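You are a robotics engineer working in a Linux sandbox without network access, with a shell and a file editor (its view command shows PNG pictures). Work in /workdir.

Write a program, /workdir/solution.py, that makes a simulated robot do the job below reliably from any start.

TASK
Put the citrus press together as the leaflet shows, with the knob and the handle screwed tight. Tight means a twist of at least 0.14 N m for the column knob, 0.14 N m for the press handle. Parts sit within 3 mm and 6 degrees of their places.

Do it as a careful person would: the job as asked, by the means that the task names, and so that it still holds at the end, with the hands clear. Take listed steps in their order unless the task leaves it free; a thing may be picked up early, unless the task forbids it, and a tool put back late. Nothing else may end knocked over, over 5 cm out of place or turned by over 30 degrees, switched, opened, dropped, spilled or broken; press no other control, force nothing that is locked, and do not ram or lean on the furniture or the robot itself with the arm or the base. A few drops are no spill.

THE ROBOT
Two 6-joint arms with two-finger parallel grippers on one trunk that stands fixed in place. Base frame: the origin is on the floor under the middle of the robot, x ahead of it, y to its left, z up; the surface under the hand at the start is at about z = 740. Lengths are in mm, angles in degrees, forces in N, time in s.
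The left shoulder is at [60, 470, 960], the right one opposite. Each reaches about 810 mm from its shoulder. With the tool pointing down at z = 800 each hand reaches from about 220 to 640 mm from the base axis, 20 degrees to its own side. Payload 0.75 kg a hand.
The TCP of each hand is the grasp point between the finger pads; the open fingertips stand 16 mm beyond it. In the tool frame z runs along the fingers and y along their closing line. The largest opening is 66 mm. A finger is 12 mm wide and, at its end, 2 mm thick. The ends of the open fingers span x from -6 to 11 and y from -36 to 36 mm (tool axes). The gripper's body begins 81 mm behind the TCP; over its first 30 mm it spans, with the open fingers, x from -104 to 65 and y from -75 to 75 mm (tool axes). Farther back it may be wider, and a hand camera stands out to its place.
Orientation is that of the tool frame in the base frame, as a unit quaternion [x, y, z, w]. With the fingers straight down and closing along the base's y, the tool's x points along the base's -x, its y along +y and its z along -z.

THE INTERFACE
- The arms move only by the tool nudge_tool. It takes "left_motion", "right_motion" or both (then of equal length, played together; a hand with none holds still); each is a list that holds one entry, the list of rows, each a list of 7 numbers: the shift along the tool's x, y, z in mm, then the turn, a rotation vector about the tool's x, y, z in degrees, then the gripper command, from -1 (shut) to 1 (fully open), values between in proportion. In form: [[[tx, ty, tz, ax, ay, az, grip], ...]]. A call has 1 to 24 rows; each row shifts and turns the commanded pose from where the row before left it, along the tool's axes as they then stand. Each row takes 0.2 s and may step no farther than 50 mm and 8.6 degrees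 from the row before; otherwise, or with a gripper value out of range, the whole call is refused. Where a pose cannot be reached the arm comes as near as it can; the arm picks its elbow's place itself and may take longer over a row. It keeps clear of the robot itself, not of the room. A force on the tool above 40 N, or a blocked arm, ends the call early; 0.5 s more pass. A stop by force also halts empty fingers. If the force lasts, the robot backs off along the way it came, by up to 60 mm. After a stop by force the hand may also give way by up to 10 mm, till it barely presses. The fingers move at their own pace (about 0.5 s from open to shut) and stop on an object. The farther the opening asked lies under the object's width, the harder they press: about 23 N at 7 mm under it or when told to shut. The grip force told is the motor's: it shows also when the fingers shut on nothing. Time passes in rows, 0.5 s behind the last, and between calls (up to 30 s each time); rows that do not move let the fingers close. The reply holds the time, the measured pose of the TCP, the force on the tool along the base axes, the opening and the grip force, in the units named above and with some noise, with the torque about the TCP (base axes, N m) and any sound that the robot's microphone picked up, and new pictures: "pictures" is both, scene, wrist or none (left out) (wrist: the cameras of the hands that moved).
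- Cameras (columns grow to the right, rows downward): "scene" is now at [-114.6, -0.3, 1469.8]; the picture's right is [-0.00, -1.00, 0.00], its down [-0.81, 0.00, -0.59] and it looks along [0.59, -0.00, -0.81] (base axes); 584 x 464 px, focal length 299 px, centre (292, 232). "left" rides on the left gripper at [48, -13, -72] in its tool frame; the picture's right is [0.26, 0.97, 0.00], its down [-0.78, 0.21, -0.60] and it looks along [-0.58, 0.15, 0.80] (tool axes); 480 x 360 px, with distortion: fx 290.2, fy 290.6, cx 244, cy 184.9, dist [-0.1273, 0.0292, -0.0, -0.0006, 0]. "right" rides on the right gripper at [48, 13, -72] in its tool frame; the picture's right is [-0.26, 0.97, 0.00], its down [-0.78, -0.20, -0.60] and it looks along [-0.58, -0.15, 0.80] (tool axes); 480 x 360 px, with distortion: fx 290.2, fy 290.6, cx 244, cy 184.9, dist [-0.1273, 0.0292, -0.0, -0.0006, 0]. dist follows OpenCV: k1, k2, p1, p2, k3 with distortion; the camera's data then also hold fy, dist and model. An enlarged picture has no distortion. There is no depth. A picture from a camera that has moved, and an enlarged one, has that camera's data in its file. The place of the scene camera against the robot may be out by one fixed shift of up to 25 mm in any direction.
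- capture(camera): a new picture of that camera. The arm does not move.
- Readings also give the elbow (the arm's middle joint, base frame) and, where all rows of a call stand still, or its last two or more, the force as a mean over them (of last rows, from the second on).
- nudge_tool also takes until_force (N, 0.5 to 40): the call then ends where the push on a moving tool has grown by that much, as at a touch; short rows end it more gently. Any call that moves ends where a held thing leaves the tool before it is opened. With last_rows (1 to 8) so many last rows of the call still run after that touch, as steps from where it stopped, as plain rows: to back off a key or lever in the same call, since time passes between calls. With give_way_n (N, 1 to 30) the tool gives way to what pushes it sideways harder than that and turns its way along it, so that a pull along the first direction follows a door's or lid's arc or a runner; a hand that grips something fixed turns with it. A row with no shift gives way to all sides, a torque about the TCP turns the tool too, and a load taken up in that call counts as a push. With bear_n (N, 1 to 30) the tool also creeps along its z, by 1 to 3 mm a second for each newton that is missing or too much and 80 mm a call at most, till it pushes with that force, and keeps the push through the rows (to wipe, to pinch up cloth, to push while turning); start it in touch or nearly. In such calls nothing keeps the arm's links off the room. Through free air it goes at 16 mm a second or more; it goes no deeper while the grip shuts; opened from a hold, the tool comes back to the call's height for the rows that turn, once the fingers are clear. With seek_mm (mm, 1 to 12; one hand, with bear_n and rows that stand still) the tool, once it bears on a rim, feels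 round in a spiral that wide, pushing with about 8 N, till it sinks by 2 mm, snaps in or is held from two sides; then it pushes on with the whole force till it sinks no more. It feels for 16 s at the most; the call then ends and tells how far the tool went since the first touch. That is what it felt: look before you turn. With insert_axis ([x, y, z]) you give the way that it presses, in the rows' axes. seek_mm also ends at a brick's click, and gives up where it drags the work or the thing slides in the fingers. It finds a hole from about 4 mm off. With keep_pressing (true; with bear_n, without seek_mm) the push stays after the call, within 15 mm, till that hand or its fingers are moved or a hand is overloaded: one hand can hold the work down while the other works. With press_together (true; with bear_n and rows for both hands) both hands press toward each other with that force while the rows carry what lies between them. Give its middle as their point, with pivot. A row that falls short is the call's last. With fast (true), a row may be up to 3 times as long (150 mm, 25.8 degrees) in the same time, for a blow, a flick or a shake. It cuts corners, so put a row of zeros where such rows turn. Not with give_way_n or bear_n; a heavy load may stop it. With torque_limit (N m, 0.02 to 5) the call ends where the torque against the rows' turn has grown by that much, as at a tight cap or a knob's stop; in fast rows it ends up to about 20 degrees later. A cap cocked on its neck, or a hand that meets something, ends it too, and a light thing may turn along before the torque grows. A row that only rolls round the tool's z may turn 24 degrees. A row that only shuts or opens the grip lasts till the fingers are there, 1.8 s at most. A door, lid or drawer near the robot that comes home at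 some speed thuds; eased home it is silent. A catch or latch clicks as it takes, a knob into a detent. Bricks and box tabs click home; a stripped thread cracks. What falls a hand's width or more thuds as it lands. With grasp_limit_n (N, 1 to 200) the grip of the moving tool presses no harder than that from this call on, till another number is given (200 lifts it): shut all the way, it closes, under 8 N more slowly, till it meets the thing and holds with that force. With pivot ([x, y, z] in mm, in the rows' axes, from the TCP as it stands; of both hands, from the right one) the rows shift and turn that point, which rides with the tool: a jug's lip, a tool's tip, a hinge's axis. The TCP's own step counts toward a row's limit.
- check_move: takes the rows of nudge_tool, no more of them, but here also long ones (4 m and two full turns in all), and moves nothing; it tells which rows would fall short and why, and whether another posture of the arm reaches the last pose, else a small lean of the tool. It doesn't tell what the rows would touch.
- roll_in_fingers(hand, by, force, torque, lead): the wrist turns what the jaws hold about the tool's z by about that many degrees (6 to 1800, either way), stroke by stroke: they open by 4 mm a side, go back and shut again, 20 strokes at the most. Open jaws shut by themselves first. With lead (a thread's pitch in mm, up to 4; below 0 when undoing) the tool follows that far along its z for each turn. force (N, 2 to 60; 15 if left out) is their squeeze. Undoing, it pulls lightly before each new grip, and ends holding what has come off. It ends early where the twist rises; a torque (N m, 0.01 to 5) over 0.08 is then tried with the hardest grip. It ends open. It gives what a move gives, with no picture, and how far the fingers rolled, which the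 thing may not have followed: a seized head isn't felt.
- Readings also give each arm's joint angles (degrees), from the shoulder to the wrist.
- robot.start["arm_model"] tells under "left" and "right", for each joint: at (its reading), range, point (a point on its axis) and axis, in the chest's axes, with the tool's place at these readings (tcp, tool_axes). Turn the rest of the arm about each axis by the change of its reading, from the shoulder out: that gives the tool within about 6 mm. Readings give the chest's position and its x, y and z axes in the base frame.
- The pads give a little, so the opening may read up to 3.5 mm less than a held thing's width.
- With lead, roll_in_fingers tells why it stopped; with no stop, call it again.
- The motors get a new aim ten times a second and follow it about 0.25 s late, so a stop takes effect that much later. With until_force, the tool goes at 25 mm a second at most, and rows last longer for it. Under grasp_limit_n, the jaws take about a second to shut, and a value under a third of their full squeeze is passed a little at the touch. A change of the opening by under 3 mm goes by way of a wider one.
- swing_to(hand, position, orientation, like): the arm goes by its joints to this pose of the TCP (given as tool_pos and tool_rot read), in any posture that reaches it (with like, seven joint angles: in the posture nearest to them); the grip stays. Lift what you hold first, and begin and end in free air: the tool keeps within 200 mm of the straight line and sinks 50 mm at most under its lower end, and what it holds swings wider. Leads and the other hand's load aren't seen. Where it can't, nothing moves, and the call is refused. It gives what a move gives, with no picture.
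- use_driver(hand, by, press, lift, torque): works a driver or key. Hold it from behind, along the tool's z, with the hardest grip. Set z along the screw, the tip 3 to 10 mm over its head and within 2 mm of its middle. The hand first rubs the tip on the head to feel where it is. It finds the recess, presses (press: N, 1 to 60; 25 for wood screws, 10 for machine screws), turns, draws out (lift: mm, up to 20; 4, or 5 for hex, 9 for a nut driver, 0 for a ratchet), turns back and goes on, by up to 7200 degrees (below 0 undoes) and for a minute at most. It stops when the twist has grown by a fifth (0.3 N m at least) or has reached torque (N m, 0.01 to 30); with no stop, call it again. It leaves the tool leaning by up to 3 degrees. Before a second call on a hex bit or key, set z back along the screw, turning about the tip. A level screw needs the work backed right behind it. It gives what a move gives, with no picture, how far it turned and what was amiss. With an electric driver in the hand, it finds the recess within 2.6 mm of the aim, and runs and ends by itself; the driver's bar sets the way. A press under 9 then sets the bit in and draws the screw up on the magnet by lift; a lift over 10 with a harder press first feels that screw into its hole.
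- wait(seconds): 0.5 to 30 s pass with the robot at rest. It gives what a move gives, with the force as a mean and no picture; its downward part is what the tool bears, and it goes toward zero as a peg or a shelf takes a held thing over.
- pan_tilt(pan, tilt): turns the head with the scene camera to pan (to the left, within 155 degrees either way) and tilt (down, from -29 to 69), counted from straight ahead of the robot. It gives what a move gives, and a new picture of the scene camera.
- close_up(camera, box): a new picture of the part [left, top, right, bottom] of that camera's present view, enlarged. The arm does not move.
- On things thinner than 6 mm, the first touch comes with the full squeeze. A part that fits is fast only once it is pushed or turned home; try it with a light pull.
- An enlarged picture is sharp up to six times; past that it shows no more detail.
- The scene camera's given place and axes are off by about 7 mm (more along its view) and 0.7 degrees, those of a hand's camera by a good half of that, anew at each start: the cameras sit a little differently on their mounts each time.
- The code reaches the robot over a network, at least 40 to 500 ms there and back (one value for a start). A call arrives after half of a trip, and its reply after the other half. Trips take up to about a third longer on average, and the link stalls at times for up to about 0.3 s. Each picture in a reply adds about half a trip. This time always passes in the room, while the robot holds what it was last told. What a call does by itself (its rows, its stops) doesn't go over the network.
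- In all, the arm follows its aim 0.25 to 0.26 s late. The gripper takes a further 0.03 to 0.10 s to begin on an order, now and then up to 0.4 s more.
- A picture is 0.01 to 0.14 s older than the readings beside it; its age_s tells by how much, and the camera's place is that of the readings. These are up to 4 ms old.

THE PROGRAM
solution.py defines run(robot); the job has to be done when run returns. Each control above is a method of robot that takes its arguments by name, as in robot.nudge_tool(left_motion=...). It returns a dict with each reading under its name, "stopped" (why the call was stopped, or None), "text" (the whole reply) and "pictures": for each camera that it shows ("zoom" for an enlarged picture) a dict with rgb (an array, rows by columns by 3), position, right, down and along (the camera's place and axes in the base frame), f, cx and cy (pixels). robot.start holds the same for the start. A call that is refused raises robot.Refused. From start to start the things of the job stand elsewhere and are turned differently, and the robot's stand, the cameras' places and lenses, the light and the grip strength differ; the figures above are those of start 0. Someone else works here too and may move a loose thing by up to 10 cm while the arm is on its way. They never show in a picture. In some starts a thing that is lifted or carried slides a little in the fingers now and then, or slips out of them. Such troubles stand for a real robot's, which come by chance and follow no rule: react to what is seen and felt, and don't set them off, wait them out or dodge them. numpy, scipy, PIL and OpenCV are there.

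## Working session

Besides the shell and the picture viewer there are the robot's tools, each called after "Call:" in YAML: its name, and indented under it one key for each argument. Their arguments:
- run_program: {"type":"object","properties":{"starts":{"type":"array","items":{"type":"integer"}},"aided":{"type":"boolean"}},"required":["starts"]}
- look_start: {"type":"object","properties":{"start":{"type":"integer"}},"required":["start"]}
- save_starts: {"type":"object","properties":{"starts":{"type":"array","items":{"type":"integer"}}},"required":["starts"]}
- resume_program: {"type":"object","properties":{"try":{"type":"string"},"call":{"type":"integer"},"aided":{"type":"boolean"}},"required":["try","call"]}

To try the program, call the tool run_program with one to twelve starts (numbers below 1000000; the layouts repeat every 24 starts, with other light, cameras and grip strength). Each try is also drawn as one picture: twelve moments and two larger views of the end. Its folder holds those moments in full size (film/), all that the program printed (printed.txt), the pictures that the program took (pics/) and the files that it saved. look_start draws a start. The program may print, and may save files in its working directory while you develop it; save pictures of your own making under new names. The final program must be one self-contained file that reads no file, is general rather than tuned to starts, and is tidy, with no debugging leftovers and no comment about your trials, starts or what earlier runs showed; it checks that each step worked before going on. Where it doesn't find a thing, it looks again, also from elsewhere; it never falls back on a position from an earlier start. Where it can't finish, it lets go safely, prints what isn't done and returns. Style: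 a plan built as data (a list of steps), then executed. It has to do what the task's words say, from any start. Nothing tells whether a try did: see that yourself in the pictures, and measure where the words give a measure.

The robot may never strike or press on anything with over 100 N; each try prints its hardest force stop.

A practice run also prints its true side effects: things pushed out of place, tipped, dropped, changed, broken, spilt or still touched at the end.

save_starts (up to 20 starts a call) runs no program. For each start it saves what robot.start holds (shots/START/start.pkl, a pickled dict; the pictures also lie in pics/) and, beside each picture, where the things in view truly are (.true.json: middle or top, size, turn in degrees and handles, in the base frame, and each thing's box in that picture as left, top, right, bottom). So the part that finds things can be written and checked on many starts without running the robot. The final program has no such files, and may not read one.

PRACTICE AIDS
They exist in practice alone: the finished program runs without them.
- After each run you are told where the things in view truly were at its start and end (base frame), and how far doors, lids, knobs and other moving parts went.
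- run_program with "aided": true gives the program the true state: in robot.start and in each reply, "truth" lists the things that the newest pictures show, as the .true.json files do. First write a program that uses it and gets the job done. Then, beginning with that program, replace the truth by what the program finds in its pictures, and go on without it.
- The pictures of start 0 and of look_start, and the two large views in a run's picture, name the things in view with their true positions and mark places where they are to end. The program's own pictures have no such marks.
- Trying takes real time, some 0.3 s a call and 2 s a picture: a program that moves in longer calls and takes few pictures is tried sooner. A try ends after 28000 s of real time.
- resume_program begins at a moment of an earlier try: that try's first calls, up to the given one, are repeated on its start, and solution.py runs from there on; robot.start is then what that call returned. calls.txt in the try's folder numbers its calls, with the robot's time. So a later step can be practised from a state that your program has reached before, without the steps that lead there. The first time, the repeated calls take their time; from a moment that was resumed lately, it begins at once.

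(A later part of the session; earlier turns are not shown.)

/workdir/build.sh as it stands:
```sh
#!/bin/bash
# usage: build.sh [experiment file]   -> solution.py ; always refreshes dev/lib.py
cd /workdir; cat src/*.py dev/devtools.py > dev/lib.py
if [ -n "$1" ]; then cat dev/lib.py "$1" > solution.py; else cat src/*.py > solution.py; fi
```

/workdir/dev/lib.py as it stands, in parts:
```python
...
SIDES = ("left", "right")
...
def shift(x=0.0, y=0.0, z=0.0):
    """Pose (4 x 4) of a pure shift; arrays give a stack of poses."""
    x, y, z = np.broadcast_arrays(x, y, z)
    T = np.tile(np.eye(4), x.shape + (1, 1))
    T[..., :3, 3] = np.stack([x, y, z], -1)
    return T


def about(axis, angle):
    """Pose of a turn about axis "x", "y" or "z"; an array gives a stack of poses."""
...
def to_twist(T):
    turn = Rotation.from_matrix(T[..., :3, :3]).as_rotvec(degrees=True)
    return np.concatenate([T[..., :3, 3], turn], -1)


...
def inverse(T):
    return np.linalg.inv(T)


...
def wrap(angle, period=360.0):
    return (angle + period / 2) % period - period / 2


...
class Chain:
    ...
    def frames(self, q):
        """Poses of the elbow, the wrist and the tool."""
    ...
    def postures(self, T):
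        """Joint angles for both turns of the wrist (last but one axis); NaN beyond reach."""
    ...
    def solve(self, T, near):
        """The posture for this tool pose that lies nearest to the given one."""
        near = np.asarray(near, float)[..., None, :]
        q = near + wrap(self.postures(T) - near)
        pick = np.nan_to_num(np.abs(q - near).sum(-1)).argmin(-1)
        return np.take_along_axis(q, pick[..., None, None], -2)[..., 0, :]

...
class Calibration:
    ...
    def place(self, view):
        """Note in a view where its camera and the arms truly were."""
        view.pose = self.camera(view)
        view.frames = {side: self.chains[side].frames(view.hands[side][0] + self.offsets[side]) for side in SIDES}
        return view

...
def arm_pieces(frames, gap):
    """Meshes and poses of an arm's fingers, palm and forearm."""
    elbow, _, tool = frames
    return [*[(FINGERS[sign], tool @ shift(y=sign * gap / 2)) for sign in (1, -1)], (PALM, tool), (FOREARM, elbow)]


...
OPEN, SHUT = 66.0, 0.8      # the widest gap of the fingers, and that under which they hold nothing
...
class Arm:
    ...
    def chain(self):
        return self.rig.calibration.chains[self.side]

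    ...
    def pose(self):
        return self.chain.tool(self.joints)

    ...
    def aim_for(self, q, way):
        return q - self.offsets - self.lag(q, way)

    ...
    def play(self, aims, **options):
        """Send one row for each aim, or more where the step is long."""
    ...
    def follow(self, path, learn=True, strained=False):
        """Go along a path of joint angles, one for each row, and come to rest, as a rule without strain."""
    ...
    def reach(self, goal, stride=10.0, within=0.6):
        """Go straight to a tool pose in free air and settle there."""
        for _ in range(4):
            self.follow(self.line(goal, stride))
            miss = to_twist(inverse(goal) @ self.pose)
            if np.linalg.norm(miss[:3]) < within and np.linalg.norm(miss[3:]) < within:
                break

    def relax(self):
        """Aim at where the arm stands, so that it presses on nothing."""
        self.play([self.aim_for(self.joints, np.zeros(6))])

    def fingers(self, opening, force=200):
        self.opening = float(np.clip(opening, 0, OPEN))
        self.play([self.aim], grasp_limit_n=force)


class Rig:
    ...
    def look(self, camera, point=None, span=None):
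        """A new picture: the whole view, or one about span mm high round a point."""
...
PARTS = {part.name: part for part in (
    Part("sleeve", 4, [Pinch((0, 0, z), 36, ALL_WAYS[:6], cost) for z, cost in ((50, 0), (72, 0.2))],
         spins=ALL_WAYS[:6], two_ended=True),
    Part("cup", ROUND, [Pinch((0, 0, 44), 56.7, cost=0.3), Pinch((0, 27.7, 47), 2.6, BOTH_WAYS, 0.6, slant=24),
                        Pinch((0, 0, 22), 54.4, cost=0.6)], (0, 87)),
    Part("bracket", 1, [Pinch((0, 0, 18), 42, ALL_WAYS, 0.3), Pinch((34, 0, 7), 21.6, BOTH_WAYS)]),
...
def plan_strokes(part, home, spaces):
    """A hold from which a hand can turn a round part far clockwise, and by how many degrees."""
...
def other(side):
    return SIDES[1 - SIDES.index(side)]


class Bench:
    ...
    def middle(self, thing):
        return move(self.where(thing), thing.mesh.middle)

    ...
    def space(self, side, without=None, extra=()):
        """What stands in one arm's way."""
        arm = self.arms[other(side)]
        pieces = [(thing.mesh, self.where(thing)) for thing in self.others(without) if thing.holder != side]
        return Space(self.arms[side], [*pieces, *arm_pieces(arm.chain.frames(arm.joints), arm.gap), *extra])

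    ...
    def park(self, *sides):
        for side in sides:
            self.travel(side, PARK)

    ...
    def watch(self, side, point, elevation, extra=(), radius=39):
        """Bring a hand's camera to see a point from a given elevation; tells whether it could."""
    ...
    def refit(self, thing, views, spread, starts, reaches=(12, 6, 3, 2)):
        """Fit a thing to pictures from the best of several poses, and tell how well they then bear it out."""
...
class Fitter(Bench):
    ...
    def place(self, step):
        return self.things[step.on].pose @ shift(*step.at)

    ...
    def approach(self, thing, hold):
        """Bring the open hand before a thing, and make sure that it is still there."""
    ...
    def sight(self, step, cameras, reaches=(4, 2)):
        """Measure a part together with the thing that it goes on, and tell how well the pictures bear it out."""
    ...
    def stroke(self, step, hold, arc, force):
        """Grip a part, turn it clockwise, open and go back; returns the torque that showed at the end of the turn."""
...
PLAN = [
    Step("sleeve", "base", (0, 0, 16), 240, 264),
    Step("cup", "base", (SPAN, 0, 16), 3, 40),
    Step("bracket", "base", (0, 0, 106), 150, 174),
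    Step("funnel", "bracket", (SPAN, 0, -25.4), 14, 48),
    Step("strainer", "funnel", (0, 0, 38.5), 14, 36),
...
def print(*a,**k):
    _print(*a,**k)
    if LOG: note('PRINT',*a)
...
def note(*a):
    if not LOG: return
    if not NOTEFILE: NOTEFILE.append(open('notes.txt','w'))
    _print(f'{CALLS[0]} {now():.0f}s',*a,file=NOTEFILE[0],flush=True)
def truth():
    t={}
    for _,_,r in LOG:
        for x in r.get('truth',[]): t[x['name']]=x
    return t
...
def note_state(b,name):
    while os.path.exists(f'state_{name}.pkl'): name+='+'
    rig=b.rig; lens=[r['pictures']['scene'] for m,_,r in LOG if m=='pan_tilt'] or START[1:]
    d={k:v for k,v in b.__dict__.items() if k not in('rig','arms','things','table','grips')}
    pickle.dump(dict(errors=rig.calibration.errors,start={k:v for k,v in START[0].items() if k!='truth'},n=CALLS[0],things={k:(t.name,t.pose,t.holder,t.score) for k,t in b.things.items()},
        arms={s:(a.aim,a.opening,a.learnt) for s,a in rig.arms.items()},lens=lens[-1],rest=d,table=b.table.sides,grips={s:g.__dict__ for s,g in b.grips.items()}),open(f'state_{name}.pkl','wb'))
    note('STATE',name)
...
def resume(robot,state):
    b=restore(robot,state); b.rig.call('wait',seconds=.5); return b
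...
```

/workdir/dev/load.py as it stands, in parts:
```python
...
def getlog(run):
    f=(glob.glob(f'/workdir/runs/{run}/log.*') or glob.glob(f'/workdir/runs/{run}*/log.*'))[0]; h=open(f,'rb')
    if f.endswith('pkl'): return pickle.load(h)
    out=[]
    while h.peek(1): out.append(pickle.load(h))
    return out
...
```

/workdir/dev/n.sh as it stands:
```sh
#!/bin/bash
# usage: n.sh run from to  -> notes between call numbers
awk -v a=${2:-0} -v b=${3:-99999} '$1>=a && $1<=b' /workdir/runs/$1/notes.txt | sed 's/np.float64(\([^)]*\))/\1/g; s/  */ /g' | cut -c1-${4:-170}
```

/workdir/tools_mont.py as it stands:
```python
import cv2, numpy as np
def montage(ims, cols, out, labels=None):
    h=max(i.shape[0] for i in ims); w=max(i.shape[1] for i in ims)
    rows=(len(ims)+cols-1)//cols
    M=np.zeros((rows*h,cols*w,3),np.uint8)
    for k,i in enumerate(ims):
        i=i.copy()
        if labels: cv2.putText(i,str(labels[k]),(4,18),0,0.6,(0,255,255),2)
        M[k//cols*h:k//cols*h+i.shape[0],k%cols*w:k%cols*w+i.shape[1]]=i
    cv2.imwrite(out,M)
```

```bash
cd /workdir; dev/n.sh 026_start1 622 960 150; cat tmp/allp.txt
```

```text
633 1034s base 0.61 [0.7 0.4 0. 0. 0. 0.3]
633 1034s survey leaf64 base73 peg 79 dryi56 hand87 knob60 missing [] cpu 4 real 532
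639 1042s again knob 0.65
639 1042s refit knob [61, 61] like 53/67
641 1048s PLAN knob R48w32 0.2 [ 5.6 27.7 143.9 -20. -40.4 3.5]
649 1060s refit knob [61] like 54/50
649 1060s approach moved [-0.7 -0.3 0.4]
653 1068s at grip [-1.1 -0.2 0.2 0.2 -0.2 0. ]
654 1069s gap 32.2 32.5
655 1072s slide [-0. -0.5 -0.8]
656 1074s slide [-0.1 -0. 1.2]
659 1075s refit knob [43] like 30/13
659 1075s refit knob [45, 51, 54, 37, 34, 47, 51, 44, 54] like 39/32
659 1075s in hand [-0.1 0.5 1. 0.7 0.1 0.1]
659 1075s bring [43.8 24.5 74.2 2.4 31.7 -4.1] [43.9 23.9 70.8 2.2 35.7 -3.8]
666 1088s refit knob [40] like 36/18
666 1088s refit knob [46, 47, 46, 35, 36, 38, 37, 37, 46] like 27/12
666 1088s in hand [-0.8 0.6 0.7 -0.2 -0.1 -0.1]
673 1098s sight knob [-1.5 -0.5 29.3 0.2 0.2 0. ] moved [ 0.8 -0.2 -0.4 3.2] [ 0. 1.2 -0. 0.8] like 19/18/24 57/29/34
678 1102s sight knob [-2. 0.5 21. -0.3 0.2 -0. ] moved [ 0.2 -0.3 -0.2 3. ] [ 0.1 0.2 -0.2 0.2] like 14/15/32 53/25/43
679 1104s aim [ 1.1 -0.1 0.5]
680 1106s entry [0.7 0.8 2.7]
684 1108s sight knob [-0.2 -0.5 7.7 0.7 -0.6 -0. ] moved [-0.3 -0.2 0.2 2.2] [ 0.6 0.2 -0.3 0.1] like 17/14/34 45/23/30
690 1114s sight knob [-0.2 -1. 7.8 0.5 -1. -0. ] moved [-0. 0.3 -0.2 0.9] [-0.2 -0.2 -0.3 0.1] like 42/35 56/32
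690 1114s STATE knob_on
695 1128s PLAN knob R48w32 75.0 [ 37.2 28.8 67.9 33.9 44.3 -49.1]
701 1136s refit knob [57] like 45/46
701 1136s approach moved [-0.8 -1.6 0.5]
708 1145s sight knob [-0.2 -0.1 7.5 0.2 -1.3 -0. ] moved [ 0.7 0.9 -0.6 4.7] [-0.2 -0. 0.2 0.3] like 52/28/29 57/26/23
712 1156s stroke 14 32.7 [ 0.4 -0.5 0.3] 0.27
717 1170s stroke 14 32.8 [ 0.8 -0.6 0.7] 0.26
724 1188s stroke 14 32.5 [ 1.6 -1.7 1. ] 0.29
729 1202s stroke 14 32.4 [ 1.8 -2.2 -0. ] 0.27
734 1215s stroke 14 32.7 [ 1.7 -1.8 1.2] 0.25
741 1223s sight knob [-0.2 0.3 6. -0.2 -1. 0. ] moved [ 0.1 -1.4 -1.2 0.9] [ 0.1 -0.8 0.3 0.5] like 38/29/21 53/18/24
744 1233s stroke 14 32.6 [-0. -0.6 -1.2] 0.26
749 1247s stroke 14 33.1 [ 0.2 -0.4 1.5] 0.24
754 1262s stroke 14 32.8 [-0.2 -0.6 1.1] 0.25
759 1276s stroke 14 32.4 [ 1.7 -1.9 -0.3] 0.28
764 1290s stroke 14 32.6 [ 1.1 -1.9 -0.6] 0.3
771 1298s sight knob [-0.2 -0.1 4.8 -0.2 -0.9 -0. ] moved [ 0.5 -0.8 -1.2 0.7] [ 0.6 -0.7 0. 0.5] like 42/33/26 51/25/26
777 1313s stroke 14 32.6 [ 1.7 -2. 0. ] 0.28
782 1327s stroke 14 32.1 [ 1.7 -3. -2. ] 0.28
787 1341s stroke 14 32.3 [ 2.6 -4.2 -0.2] 0.28
792 1355s stroke 14 32.2 [ 5.3 -6.6 1.6] 0.28
798 1371s stroke 14 31.8 [ 5.6 -6.7 1.5] 0.28
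805 1380s sight knob [-0.3 -0.2 3.4 -0.1 -1.9 -0. ] moved [ 1.6 -2.7 -1.3 0.5] [ 1.6 -2. -0.3 0.8] like 2/27/46 26/18/41
808 1389s stroke 14 32.3 [ 3.3 -5. 0.2] 0.31
814 1404s stroke 14 31.3 [ 4.6 -5.4 -0.2] 0.31
820 1420s stroke 14 32.0 [ 3.9 -5.6 0. ] 0.28
825 1434s stroke 14 30.4 [ 6. -8.9 -2.2] 0.24
832 1451s stroke 14 31.2 [ 7.8 -10.3 0.1] 0.33
839 1459s sight knob [-0.9 -0.7 2. 1.8 -3.6 -0. ] moved [ 1.1 -1.5 -0.6 6. ] [ 0.2 -2.4 0.5 0.3] like 1/15/24 24/9/34
839 1459s PRINT With the knob: the knob does not look as it should.
839 1459s trace screw < do
850 1477s base 0.48 [-4.9 10.2 0. -0. -0. -3.9]
850 1477s survey leaf64 base73 peg 79 dryi56 hand87 missing [] cpu 19 real 920
857 1489s refit knob [52, 15] like 34/18
859 1489s sight knob [ 0.1 -0.5 2.2 -0.2 -0.3 0. ] moved [-0. -0.8 0.2 1.5] [-2.2 4.1 -0.3 0.5] like 50/7 53/19
859 1489s STATE knob_on+
862 1499s PLAN knob R48w32 60.0 [ 40.2 24.2 75.4 16.7 33.2 -24.2]
868 1507s refit knob [56] like 45/48
868 1507s approach moved [-0.3 -0.8 0.1]
875 1516s sight knob [-0.2 -0.4 2.3 -0.2 -1.2 0. ] moved [ 0.8 0.9 -0.5 1. ] [-0.1 0.2 -0.3 0.4] like 49/31/15 52/33/19
880 1528s stroke 14 32.9 [ 1.1 -0.8 1.9] 0.27
889 1548s stroke 14 32.4 [ 2.3 -1.2 1.2] 0.22
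898 1568s stroke 14 32.5 [ 2.1 -0.7 0.8] 0.31
904 1582s stroke 14 31.8 [ 1.4 -1.1 -0.4] -0.12
911 1598s stroke 14 32.4 [ 0.8 -0.9 0.7] 0.06
919 1616s stroke 14 32.7 [ 1.4 -1.1 0.5] 0.3
926 1624s sight knob [-0.2 -0.2 1. -0.2 -1.2 0. ] moved [ 0. -0.1 -1.4 0.4] [-0. -0. -0.1 0.1] like 36/29/14 51/35/23
928 1631s stroke 14 32.4 [ 0.5 -1. 0.1] 0.25
937 1651s stroke 14 32.5 [ 0.7 -1. -0.1] 0.24
942 1664s stroke 14 32.7 [ 0.6 -0.9 -0.2] 0.26
947 1677s stroke 14 32.5 [ 0.2 -0.7 -0.1] 0.29
952 1690s stroke 14 32.5 [ 3. -1.1 1.9] 0.43
957 1703s stroke 14 29.9 [ 8.9 -9.1 1.4] 0.55
0|sle L66w36 0.2|cup L24w57 0.3|bra L54w42 1.1|fun R30w3 0.0|str R30w46 1.3|spr L72w35 0.5|hea L60w22 0.6|kno R54w32 0.7 [L54w32 60 0.2 0s]|han R60w26 0.0 [R108w26 90 0.0 0s]
1|sle L72w36 0.8|cup R12w57 0.3|bra L42w42,L54w42 4.1|fun R12w3 0.0|str R12w46 1.0|spr L66w35 0.2|hea L60w22 0.7|kno R48w32 0.1 [R48w32 75 0.1 1s]|han R42w26 0.0 [R48w26 90 0.0 0s]
2|sle R54w36 0.3|cup R12w57 0.3|bra L54w42 1.6|fun R12w3 0.0|str R12w46 1.0|spr L66w35 0.3|hea L66w22 1.4|kno R54w32 0.0 [R48w32 75 0.1 0s]|han R36w26 0.0 [R48w26 90 0.0 0s]
3|sle L60w36 0.0|cup L24w57 0.3|bra L54w42 1.3|fun R30w3 0.0|str R30w46 1.3|spr L138w35 0.0|hea L54w22 0.0|kno R54w32 0.4 [L48w32 90 0.0 0s]|han R60w26 0.0 [L36w26 90 0.0 0s]
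4|sle L60w36 0.1|cup L36w57 0.4|bra L48w42 2.4|fun R42w3 0.7|str R48w46 2.4|spr L54w35 0.3|hea L36w22 0.3|kno R48w32 0.0 [R102w32 90 0.0 0s]|han R66w26 0.2 [L48w26 90 0.0 0s]
5|sle L60w36 0.0|cup L36w57 0.5|bra L54w42 0.9|fun L24w3 0.0|str L0w46 0.8|spr L36w35 0.0|hea L54w22 0.0|kno L30w32 1.0 [L42w32 90 0.0 0s]|han L24w26 0.1 [L30w26 90 0.0 0s]
6|sle R60w36 0.6|cup R30w57 0.3|bra L12w42,L54w42 5.1|fun R30w3 0.0|str R24w46 1.2|spr L120w35 0.3|hea L60w22 0.9|kno R60w32 0.1 [R54w32 45 0.2 1s]|han R48w26 0.0 [R108w26 90 0.0 0s]
7|sle L72w36 0.3|cup L30w57 0.3|bra L54w42 0.9|fun R30w3 0.0|str R30w46 1.2|spr L138w35 0.0|hea L42w22 0.0|kno R54w32 0.4 [L48w32 90 0.0 0s]|han R66w26 0.0 [L36w26 90 0.0 0s]
8|sle L60w36 0.4|cup L6w57 0.3|bra L54w42 0.9|fun R24w3 0.0|str R24w46 1.1|spr L42w35 0.0|hea L60w22 0.0|kno R54w32 0.2 [L42w32 90 0.0 0s]|han R48w26 0.0 [L42w26 90 0.0 0s]
9|sle L72w36 0.5|cup L0w57 0.3|bra L54w42 0.9|fun R42w3 0.4|str R42w46 1.7|spr L36w35 0.0|hea L48w22 0.0|kno R60w32 2.3 [L42w32 90 0.0 0s]|han R66w26 0.2 [L30w26 90 0.0 0s]
10|sle L60w36 0.0|cup R42w57 0.5|bra L54w42 1.3|fun L30w3 0.0|str R36w46 1.5|spr L36w35 0.0|hea L54w22 0.0|kno R60w32 1.8 [L42w32 90 0.0 0s]|han R102w26 0.5 [L30w26 90 0.0 0s]
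11|sle L60w36 0.1|cup L24w57 0.3|bra L54w42 0.9|fun R30w3 0.0|str R30w46 1.3|spr L42w35 0.0|hea L42w22 0.0|kno R84w32 0.6 [L48w32 90 0.0 0s]|han R60w26 0.0 [L36w26 90 0.0 0s]
12|sle L60w36 0.2|cup L24w57 0.3|bra L54w42 0.9|fun R30w3 0.0|str R30w46 1.4|spr L42w35 0.0|hea L42w22 0.0|kno R54w32 0.4 [L48w32 90 0.0 0s]|han R54w26 0.0 [L36w26 90 0.0 0s]
13|sle L60w36 0.1|cup L18w57 0.3|bra L54w42 1.6|fun R24w3 0.0|str R18w46 1.1|spr L54w35 0.1|hea L54w22 0.1|kno R84w32 0.6 [L48w32 75 0.1 1s]|han R48w26 0.0 [L48w26 90 0.0 0s]
14|sle L120w36 0.0|cup L12w57 0.3|bra L54w42 0.9|fun R42w3 0.4|str L24w46 1.6|spr L36w35 1.3|hea L30w22,L24w22 2.7|kno R60w32 2.9 [L36w32 90 0.0 0s]|han R96w26 0.7 [L24w26 90 0.0 0s]
15|sle L60w36 0.1|cup L24w57 0.3|bra L54w42 1.2|fun R30w3 0.1|str R36w46 1.5|spr L126w35 0.0|hea L42w22 0.1|kno R54w32 1.0 [L48w32 90 0.1 0s]|han R66w26 0.0 [L42w26 90 0.0 0s]
16|sle R66w36 1.2|cup R36w57 0.4|bra L54w42 1.6|fun R30w3 0.1|str R36w46 1.5|spr L66w35 0.4|hea L60w22 0.7|kno R60w32 0.7 [L60w32 30 0.3 1s]|han R72w26 0.0 [L108w26 90 0.0 0s]
17|sle L72w36 1.1|cup L36w57 0.3|bra L42w42,L54w42 5.3|fun R36w3 0.2|str R36w46 1.6|spr L120w35 0.8|hea L0w22,L66w22 3.1|kno R60w32 2.0 [R66w32 30 0.6 1s]|han R72w26 0.1 [L102w26 90 0.0 0s]
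18|sle L60w36 0.1|cup L12w57 0.3|bra L54w42 1.1|fun R36w3 0.2|str R36w46 1.5|spr L36w35 0.0|hea L18w22 0.0|kno NONE inf [L24w32 90 0.0 0s]|han R72w26 0.1 [L12w26 90 0.0 0s]
19|sle L60w36 0.8|cup R24w57 0.3|bra L54w42 1.1|fun R24w3 0.0|str R24w46 1.1|spr L36w35 0.0|hea L36w22 0.2|kno R54w32 0.2 [L42w32 90 0.0 0s]|han R48w26 0.0 [L36w26 90 0.0 0s]
20|sle L60w36 0.5|cup R24w57 0.3|bra L54w42 1.2|fun R30w3 0.0|str R24w46 1.1|spr L132w35 0.0|hea L48w22 0.0|kno R48w32 0.0 [L48w32 90 0.1 1s]|han R48w26 0.0 [L42w26 90 0.0 0s]
21|sle L78w36 1.5|cup L12w57 0.3|bra L42w42,L54w42 3.9|fun R30w3 0.1|str R30w46 1.4|spr L126w35 0.0|hea L48w22 0.0|kno R60w32 0.3 [L48w32 90 0.1 0s]|han R66w26 0.0 [L42w26 90 0.0 0s]
23|sle L72w36 1.0|cup R18w57 0.3|bra NONE inf|fun R12w3 0.0|str R12w46 1.0|spr L60w35 0.8|hea L18w22,R48w22 2.7|kno R48w32 0.6 [R48w32 75 0.2 1s]|han R42w26 0.0 [R48w26 90 0.0 0s]
```

```bash
cd /workdir/dev; python3 - <<'EOF'
from load import *
L=getlog('025_start1')
for n,k,r in L[700:703]: print([t for t in r.get('truth',[]) if t['name'] in('column knob','press base')])
L=getlog('026_start1')
print(L[90][2]['text'][:1500])
EOF
cat > exp13.py <<'EOF'
@guarded
def run(robot):
    b=resume(robot,'/workdir/runs/026_start1/state_knob_on.pkl'); step=PLAN[7]; thing=b.things['knob']; b.park(*SIDES)
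    spaces={side:b.space(side,step.part) for side in SIDES}
    hold,arc=plan_strokes(PARTS[step.part],b.place(step)@shift(z=step.thread/2),spaces); arm,watcher=b.arms[hold.side],other(hold.side)
    b.approach(thing,hold)
    sweep=[piece for q in hold.postures[::3] for piece in arm_pieces(arm.chain.frames(q),OPEN)]
    cameras=['scene',hold.side]+[watcher]*b.watch(watcher,b.middle(thing),15,sweep)
    def tr(label,*a):
        b.rig.look(watcher); t=truth(); k,h=t['column knob'],t['press head']; note(label,'knob',k['centre'],k['yaw'],'head',h['centre'],h['yaw'],*a); return k['yaw']
    b.sight(step,cameras,(8,4,2)); last=tr('start',b.middle(thing))
    def see():
        v=b.rig.look(hold.side); p=b.middle(thing); s=b.refit(thing,[v],(2,.3,.2,.2),[thing.pose],(8,4,2)); note('see',round(s,2),b.middle(thing)-p)
    still=0
    for n in range(50):
        force=[3,6,4][min(n//6,2)]
        b.stroke(step,hold,arc,force); yaw=tr('after'); see()
        if n%6==5: b.sight(step,cameras,(8,4,2))
        still=still+1 if abs(wrap(yaw-last))<8 and n>20 else 0; last=yaw
        if still>=2: break
    note_state(b,'knob_down')
    for force in (0,10,14,26):
        b.sight(step,cameras,(12,6,3,2))
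        centre=shift(*thing.pose[:3,3]-b.place(step)[:3,3])@b.place(step)@hold.turn
        arm.reach(centre@hold.grip.pose,within=1)
        if force: arm.fingers(0,force)
        tr('grip',force,arm.gap)
        for a in range(5,41,5):
            q=arm.chain.solve(centre@about('z',-a)@hold.grip.pose,arm.joints)
            way=np.sign(q-arm.chain.solve(centre@about('z',5-a)@hold.grip.pose,arm.joints)); arm.play([arm.aim_for(q,way)]*3)
            tq=arm.torque[2]; off=to_twist(inverse(centre@about('z',-a))@arm.pose@inverse(hold.grip.pose)); y=tr(f'turn {a}',f'tq {tq:.2f}',off,arm.gap)
            if np.hypot(*off[:2])>6: break
        arm.relax(); arm.fingers(hold.grip.opening); tr('open')
        arm.follow([arm.chain.solve(centre@about('z',-x)@hold.grip.pose,arm.joints) for x in range(a-5,-1,-5)])
EOF
cd ..; ./build.sh dev/exp13.py
```

```text
[{'name': 'press base', 'centre': [451.0, -30.0, 874.0], 'size': [138.0, 195.0, 268.0], 'yaw': -90.0, 'tilt': 0, 'foot_top_z': [740.0, 1008.0]}, {'name': 'column knob', 'centre': [511.0, -30.0, 1018.0], 'size': [34.0, 34.0, 29.0], 'yaw': 119.0, 'tilt': 0, 'foot_top_z': [1004.0, 1033.0]}]
[{'name': 'press base', 'centre': [451.0, -30.0, 874.0], 'size': [138.0, 195.0, 268.0], 'yaw': -90.0, 'tilt': 0, 'foot_top_z': [740.0, 1008.0]}, {'name': 'column knob', 'centre': [511.0, -30.0, 1018.0], 'size': [34.0, 34.0, 29.0], 'yaw': 119.0, 'tilt': 0, 'foot_top_z': [1004.0, 1033.0]}]
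[{'name': 'press base', 'centre': [451.0, -30.0, 874.0], 'size': [138.0, 195.0, 268.0], 'yaw': -90.0, 'tilt': 0, 'foot_top_z': [740.0, 1008.0]}, {'name': 'column knob', 'centre': [511.0, -30.0, 1018.0], 'size': [34.0, 34.0, 29.0], 'yaw': 119.0, 'tilt': 0, 'foot_top_z': [1004.0, 1033.0]}]
t: 1156.5
left_tool_pos: [491.0, 61.7, 1051.4]
left_tool_rot: [0.653, 0.646, -0.23, 0.321]
left_wrist_force: [-6.0, 4.3, -0.3]
left_mean force: [-5.8, 3.99, -0.44]
left_ft_torque: [0.0, 0.02, -0.05]
left_finger_gap: 65.7
left_finger_force: 0.2
left_joint angles: [33.1, 26.5, 0.0, 66.1, 38.9, 58.9, -69.7]
left_elbow: [216.5, 368.2, 1203.2]
right_tool_pos: [506.1, -19.7, 1032.8]
right_tool_rot: [-0.056, 0.898, 0.021, 0.435]
right_wrist_force: [-11.2, -17.5, 0.1]
right_mean force: [-10.15, -16.24, -0.2]
right_ft_torque: [0.21, -0.05, 0.27]
right_finger_gap: 32.7
right_finger_force: 13.5
right_joint angles: [56.2, 35.2, 0.0, 57.5, -45.2, 57.7, 63.8]
right_elbow: [182.2, -284.1, 1172.0]
right joints allow a turn about the tool's z of: [110.0, -240.0]
chest position: [0.0, 0.0, 960.1]
chest axes: [[1.0, 0.0, 0.0], [0.0, 1.0, 0.0], [0.0, 0.0, 1.0]]
head pan, tilt: [0.0, 49.0]
```

Call:
resume_program:
  try: "026_start1"
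  call: 690
  aided: true

```text
start 1: the simulator could not run this start; take another
```

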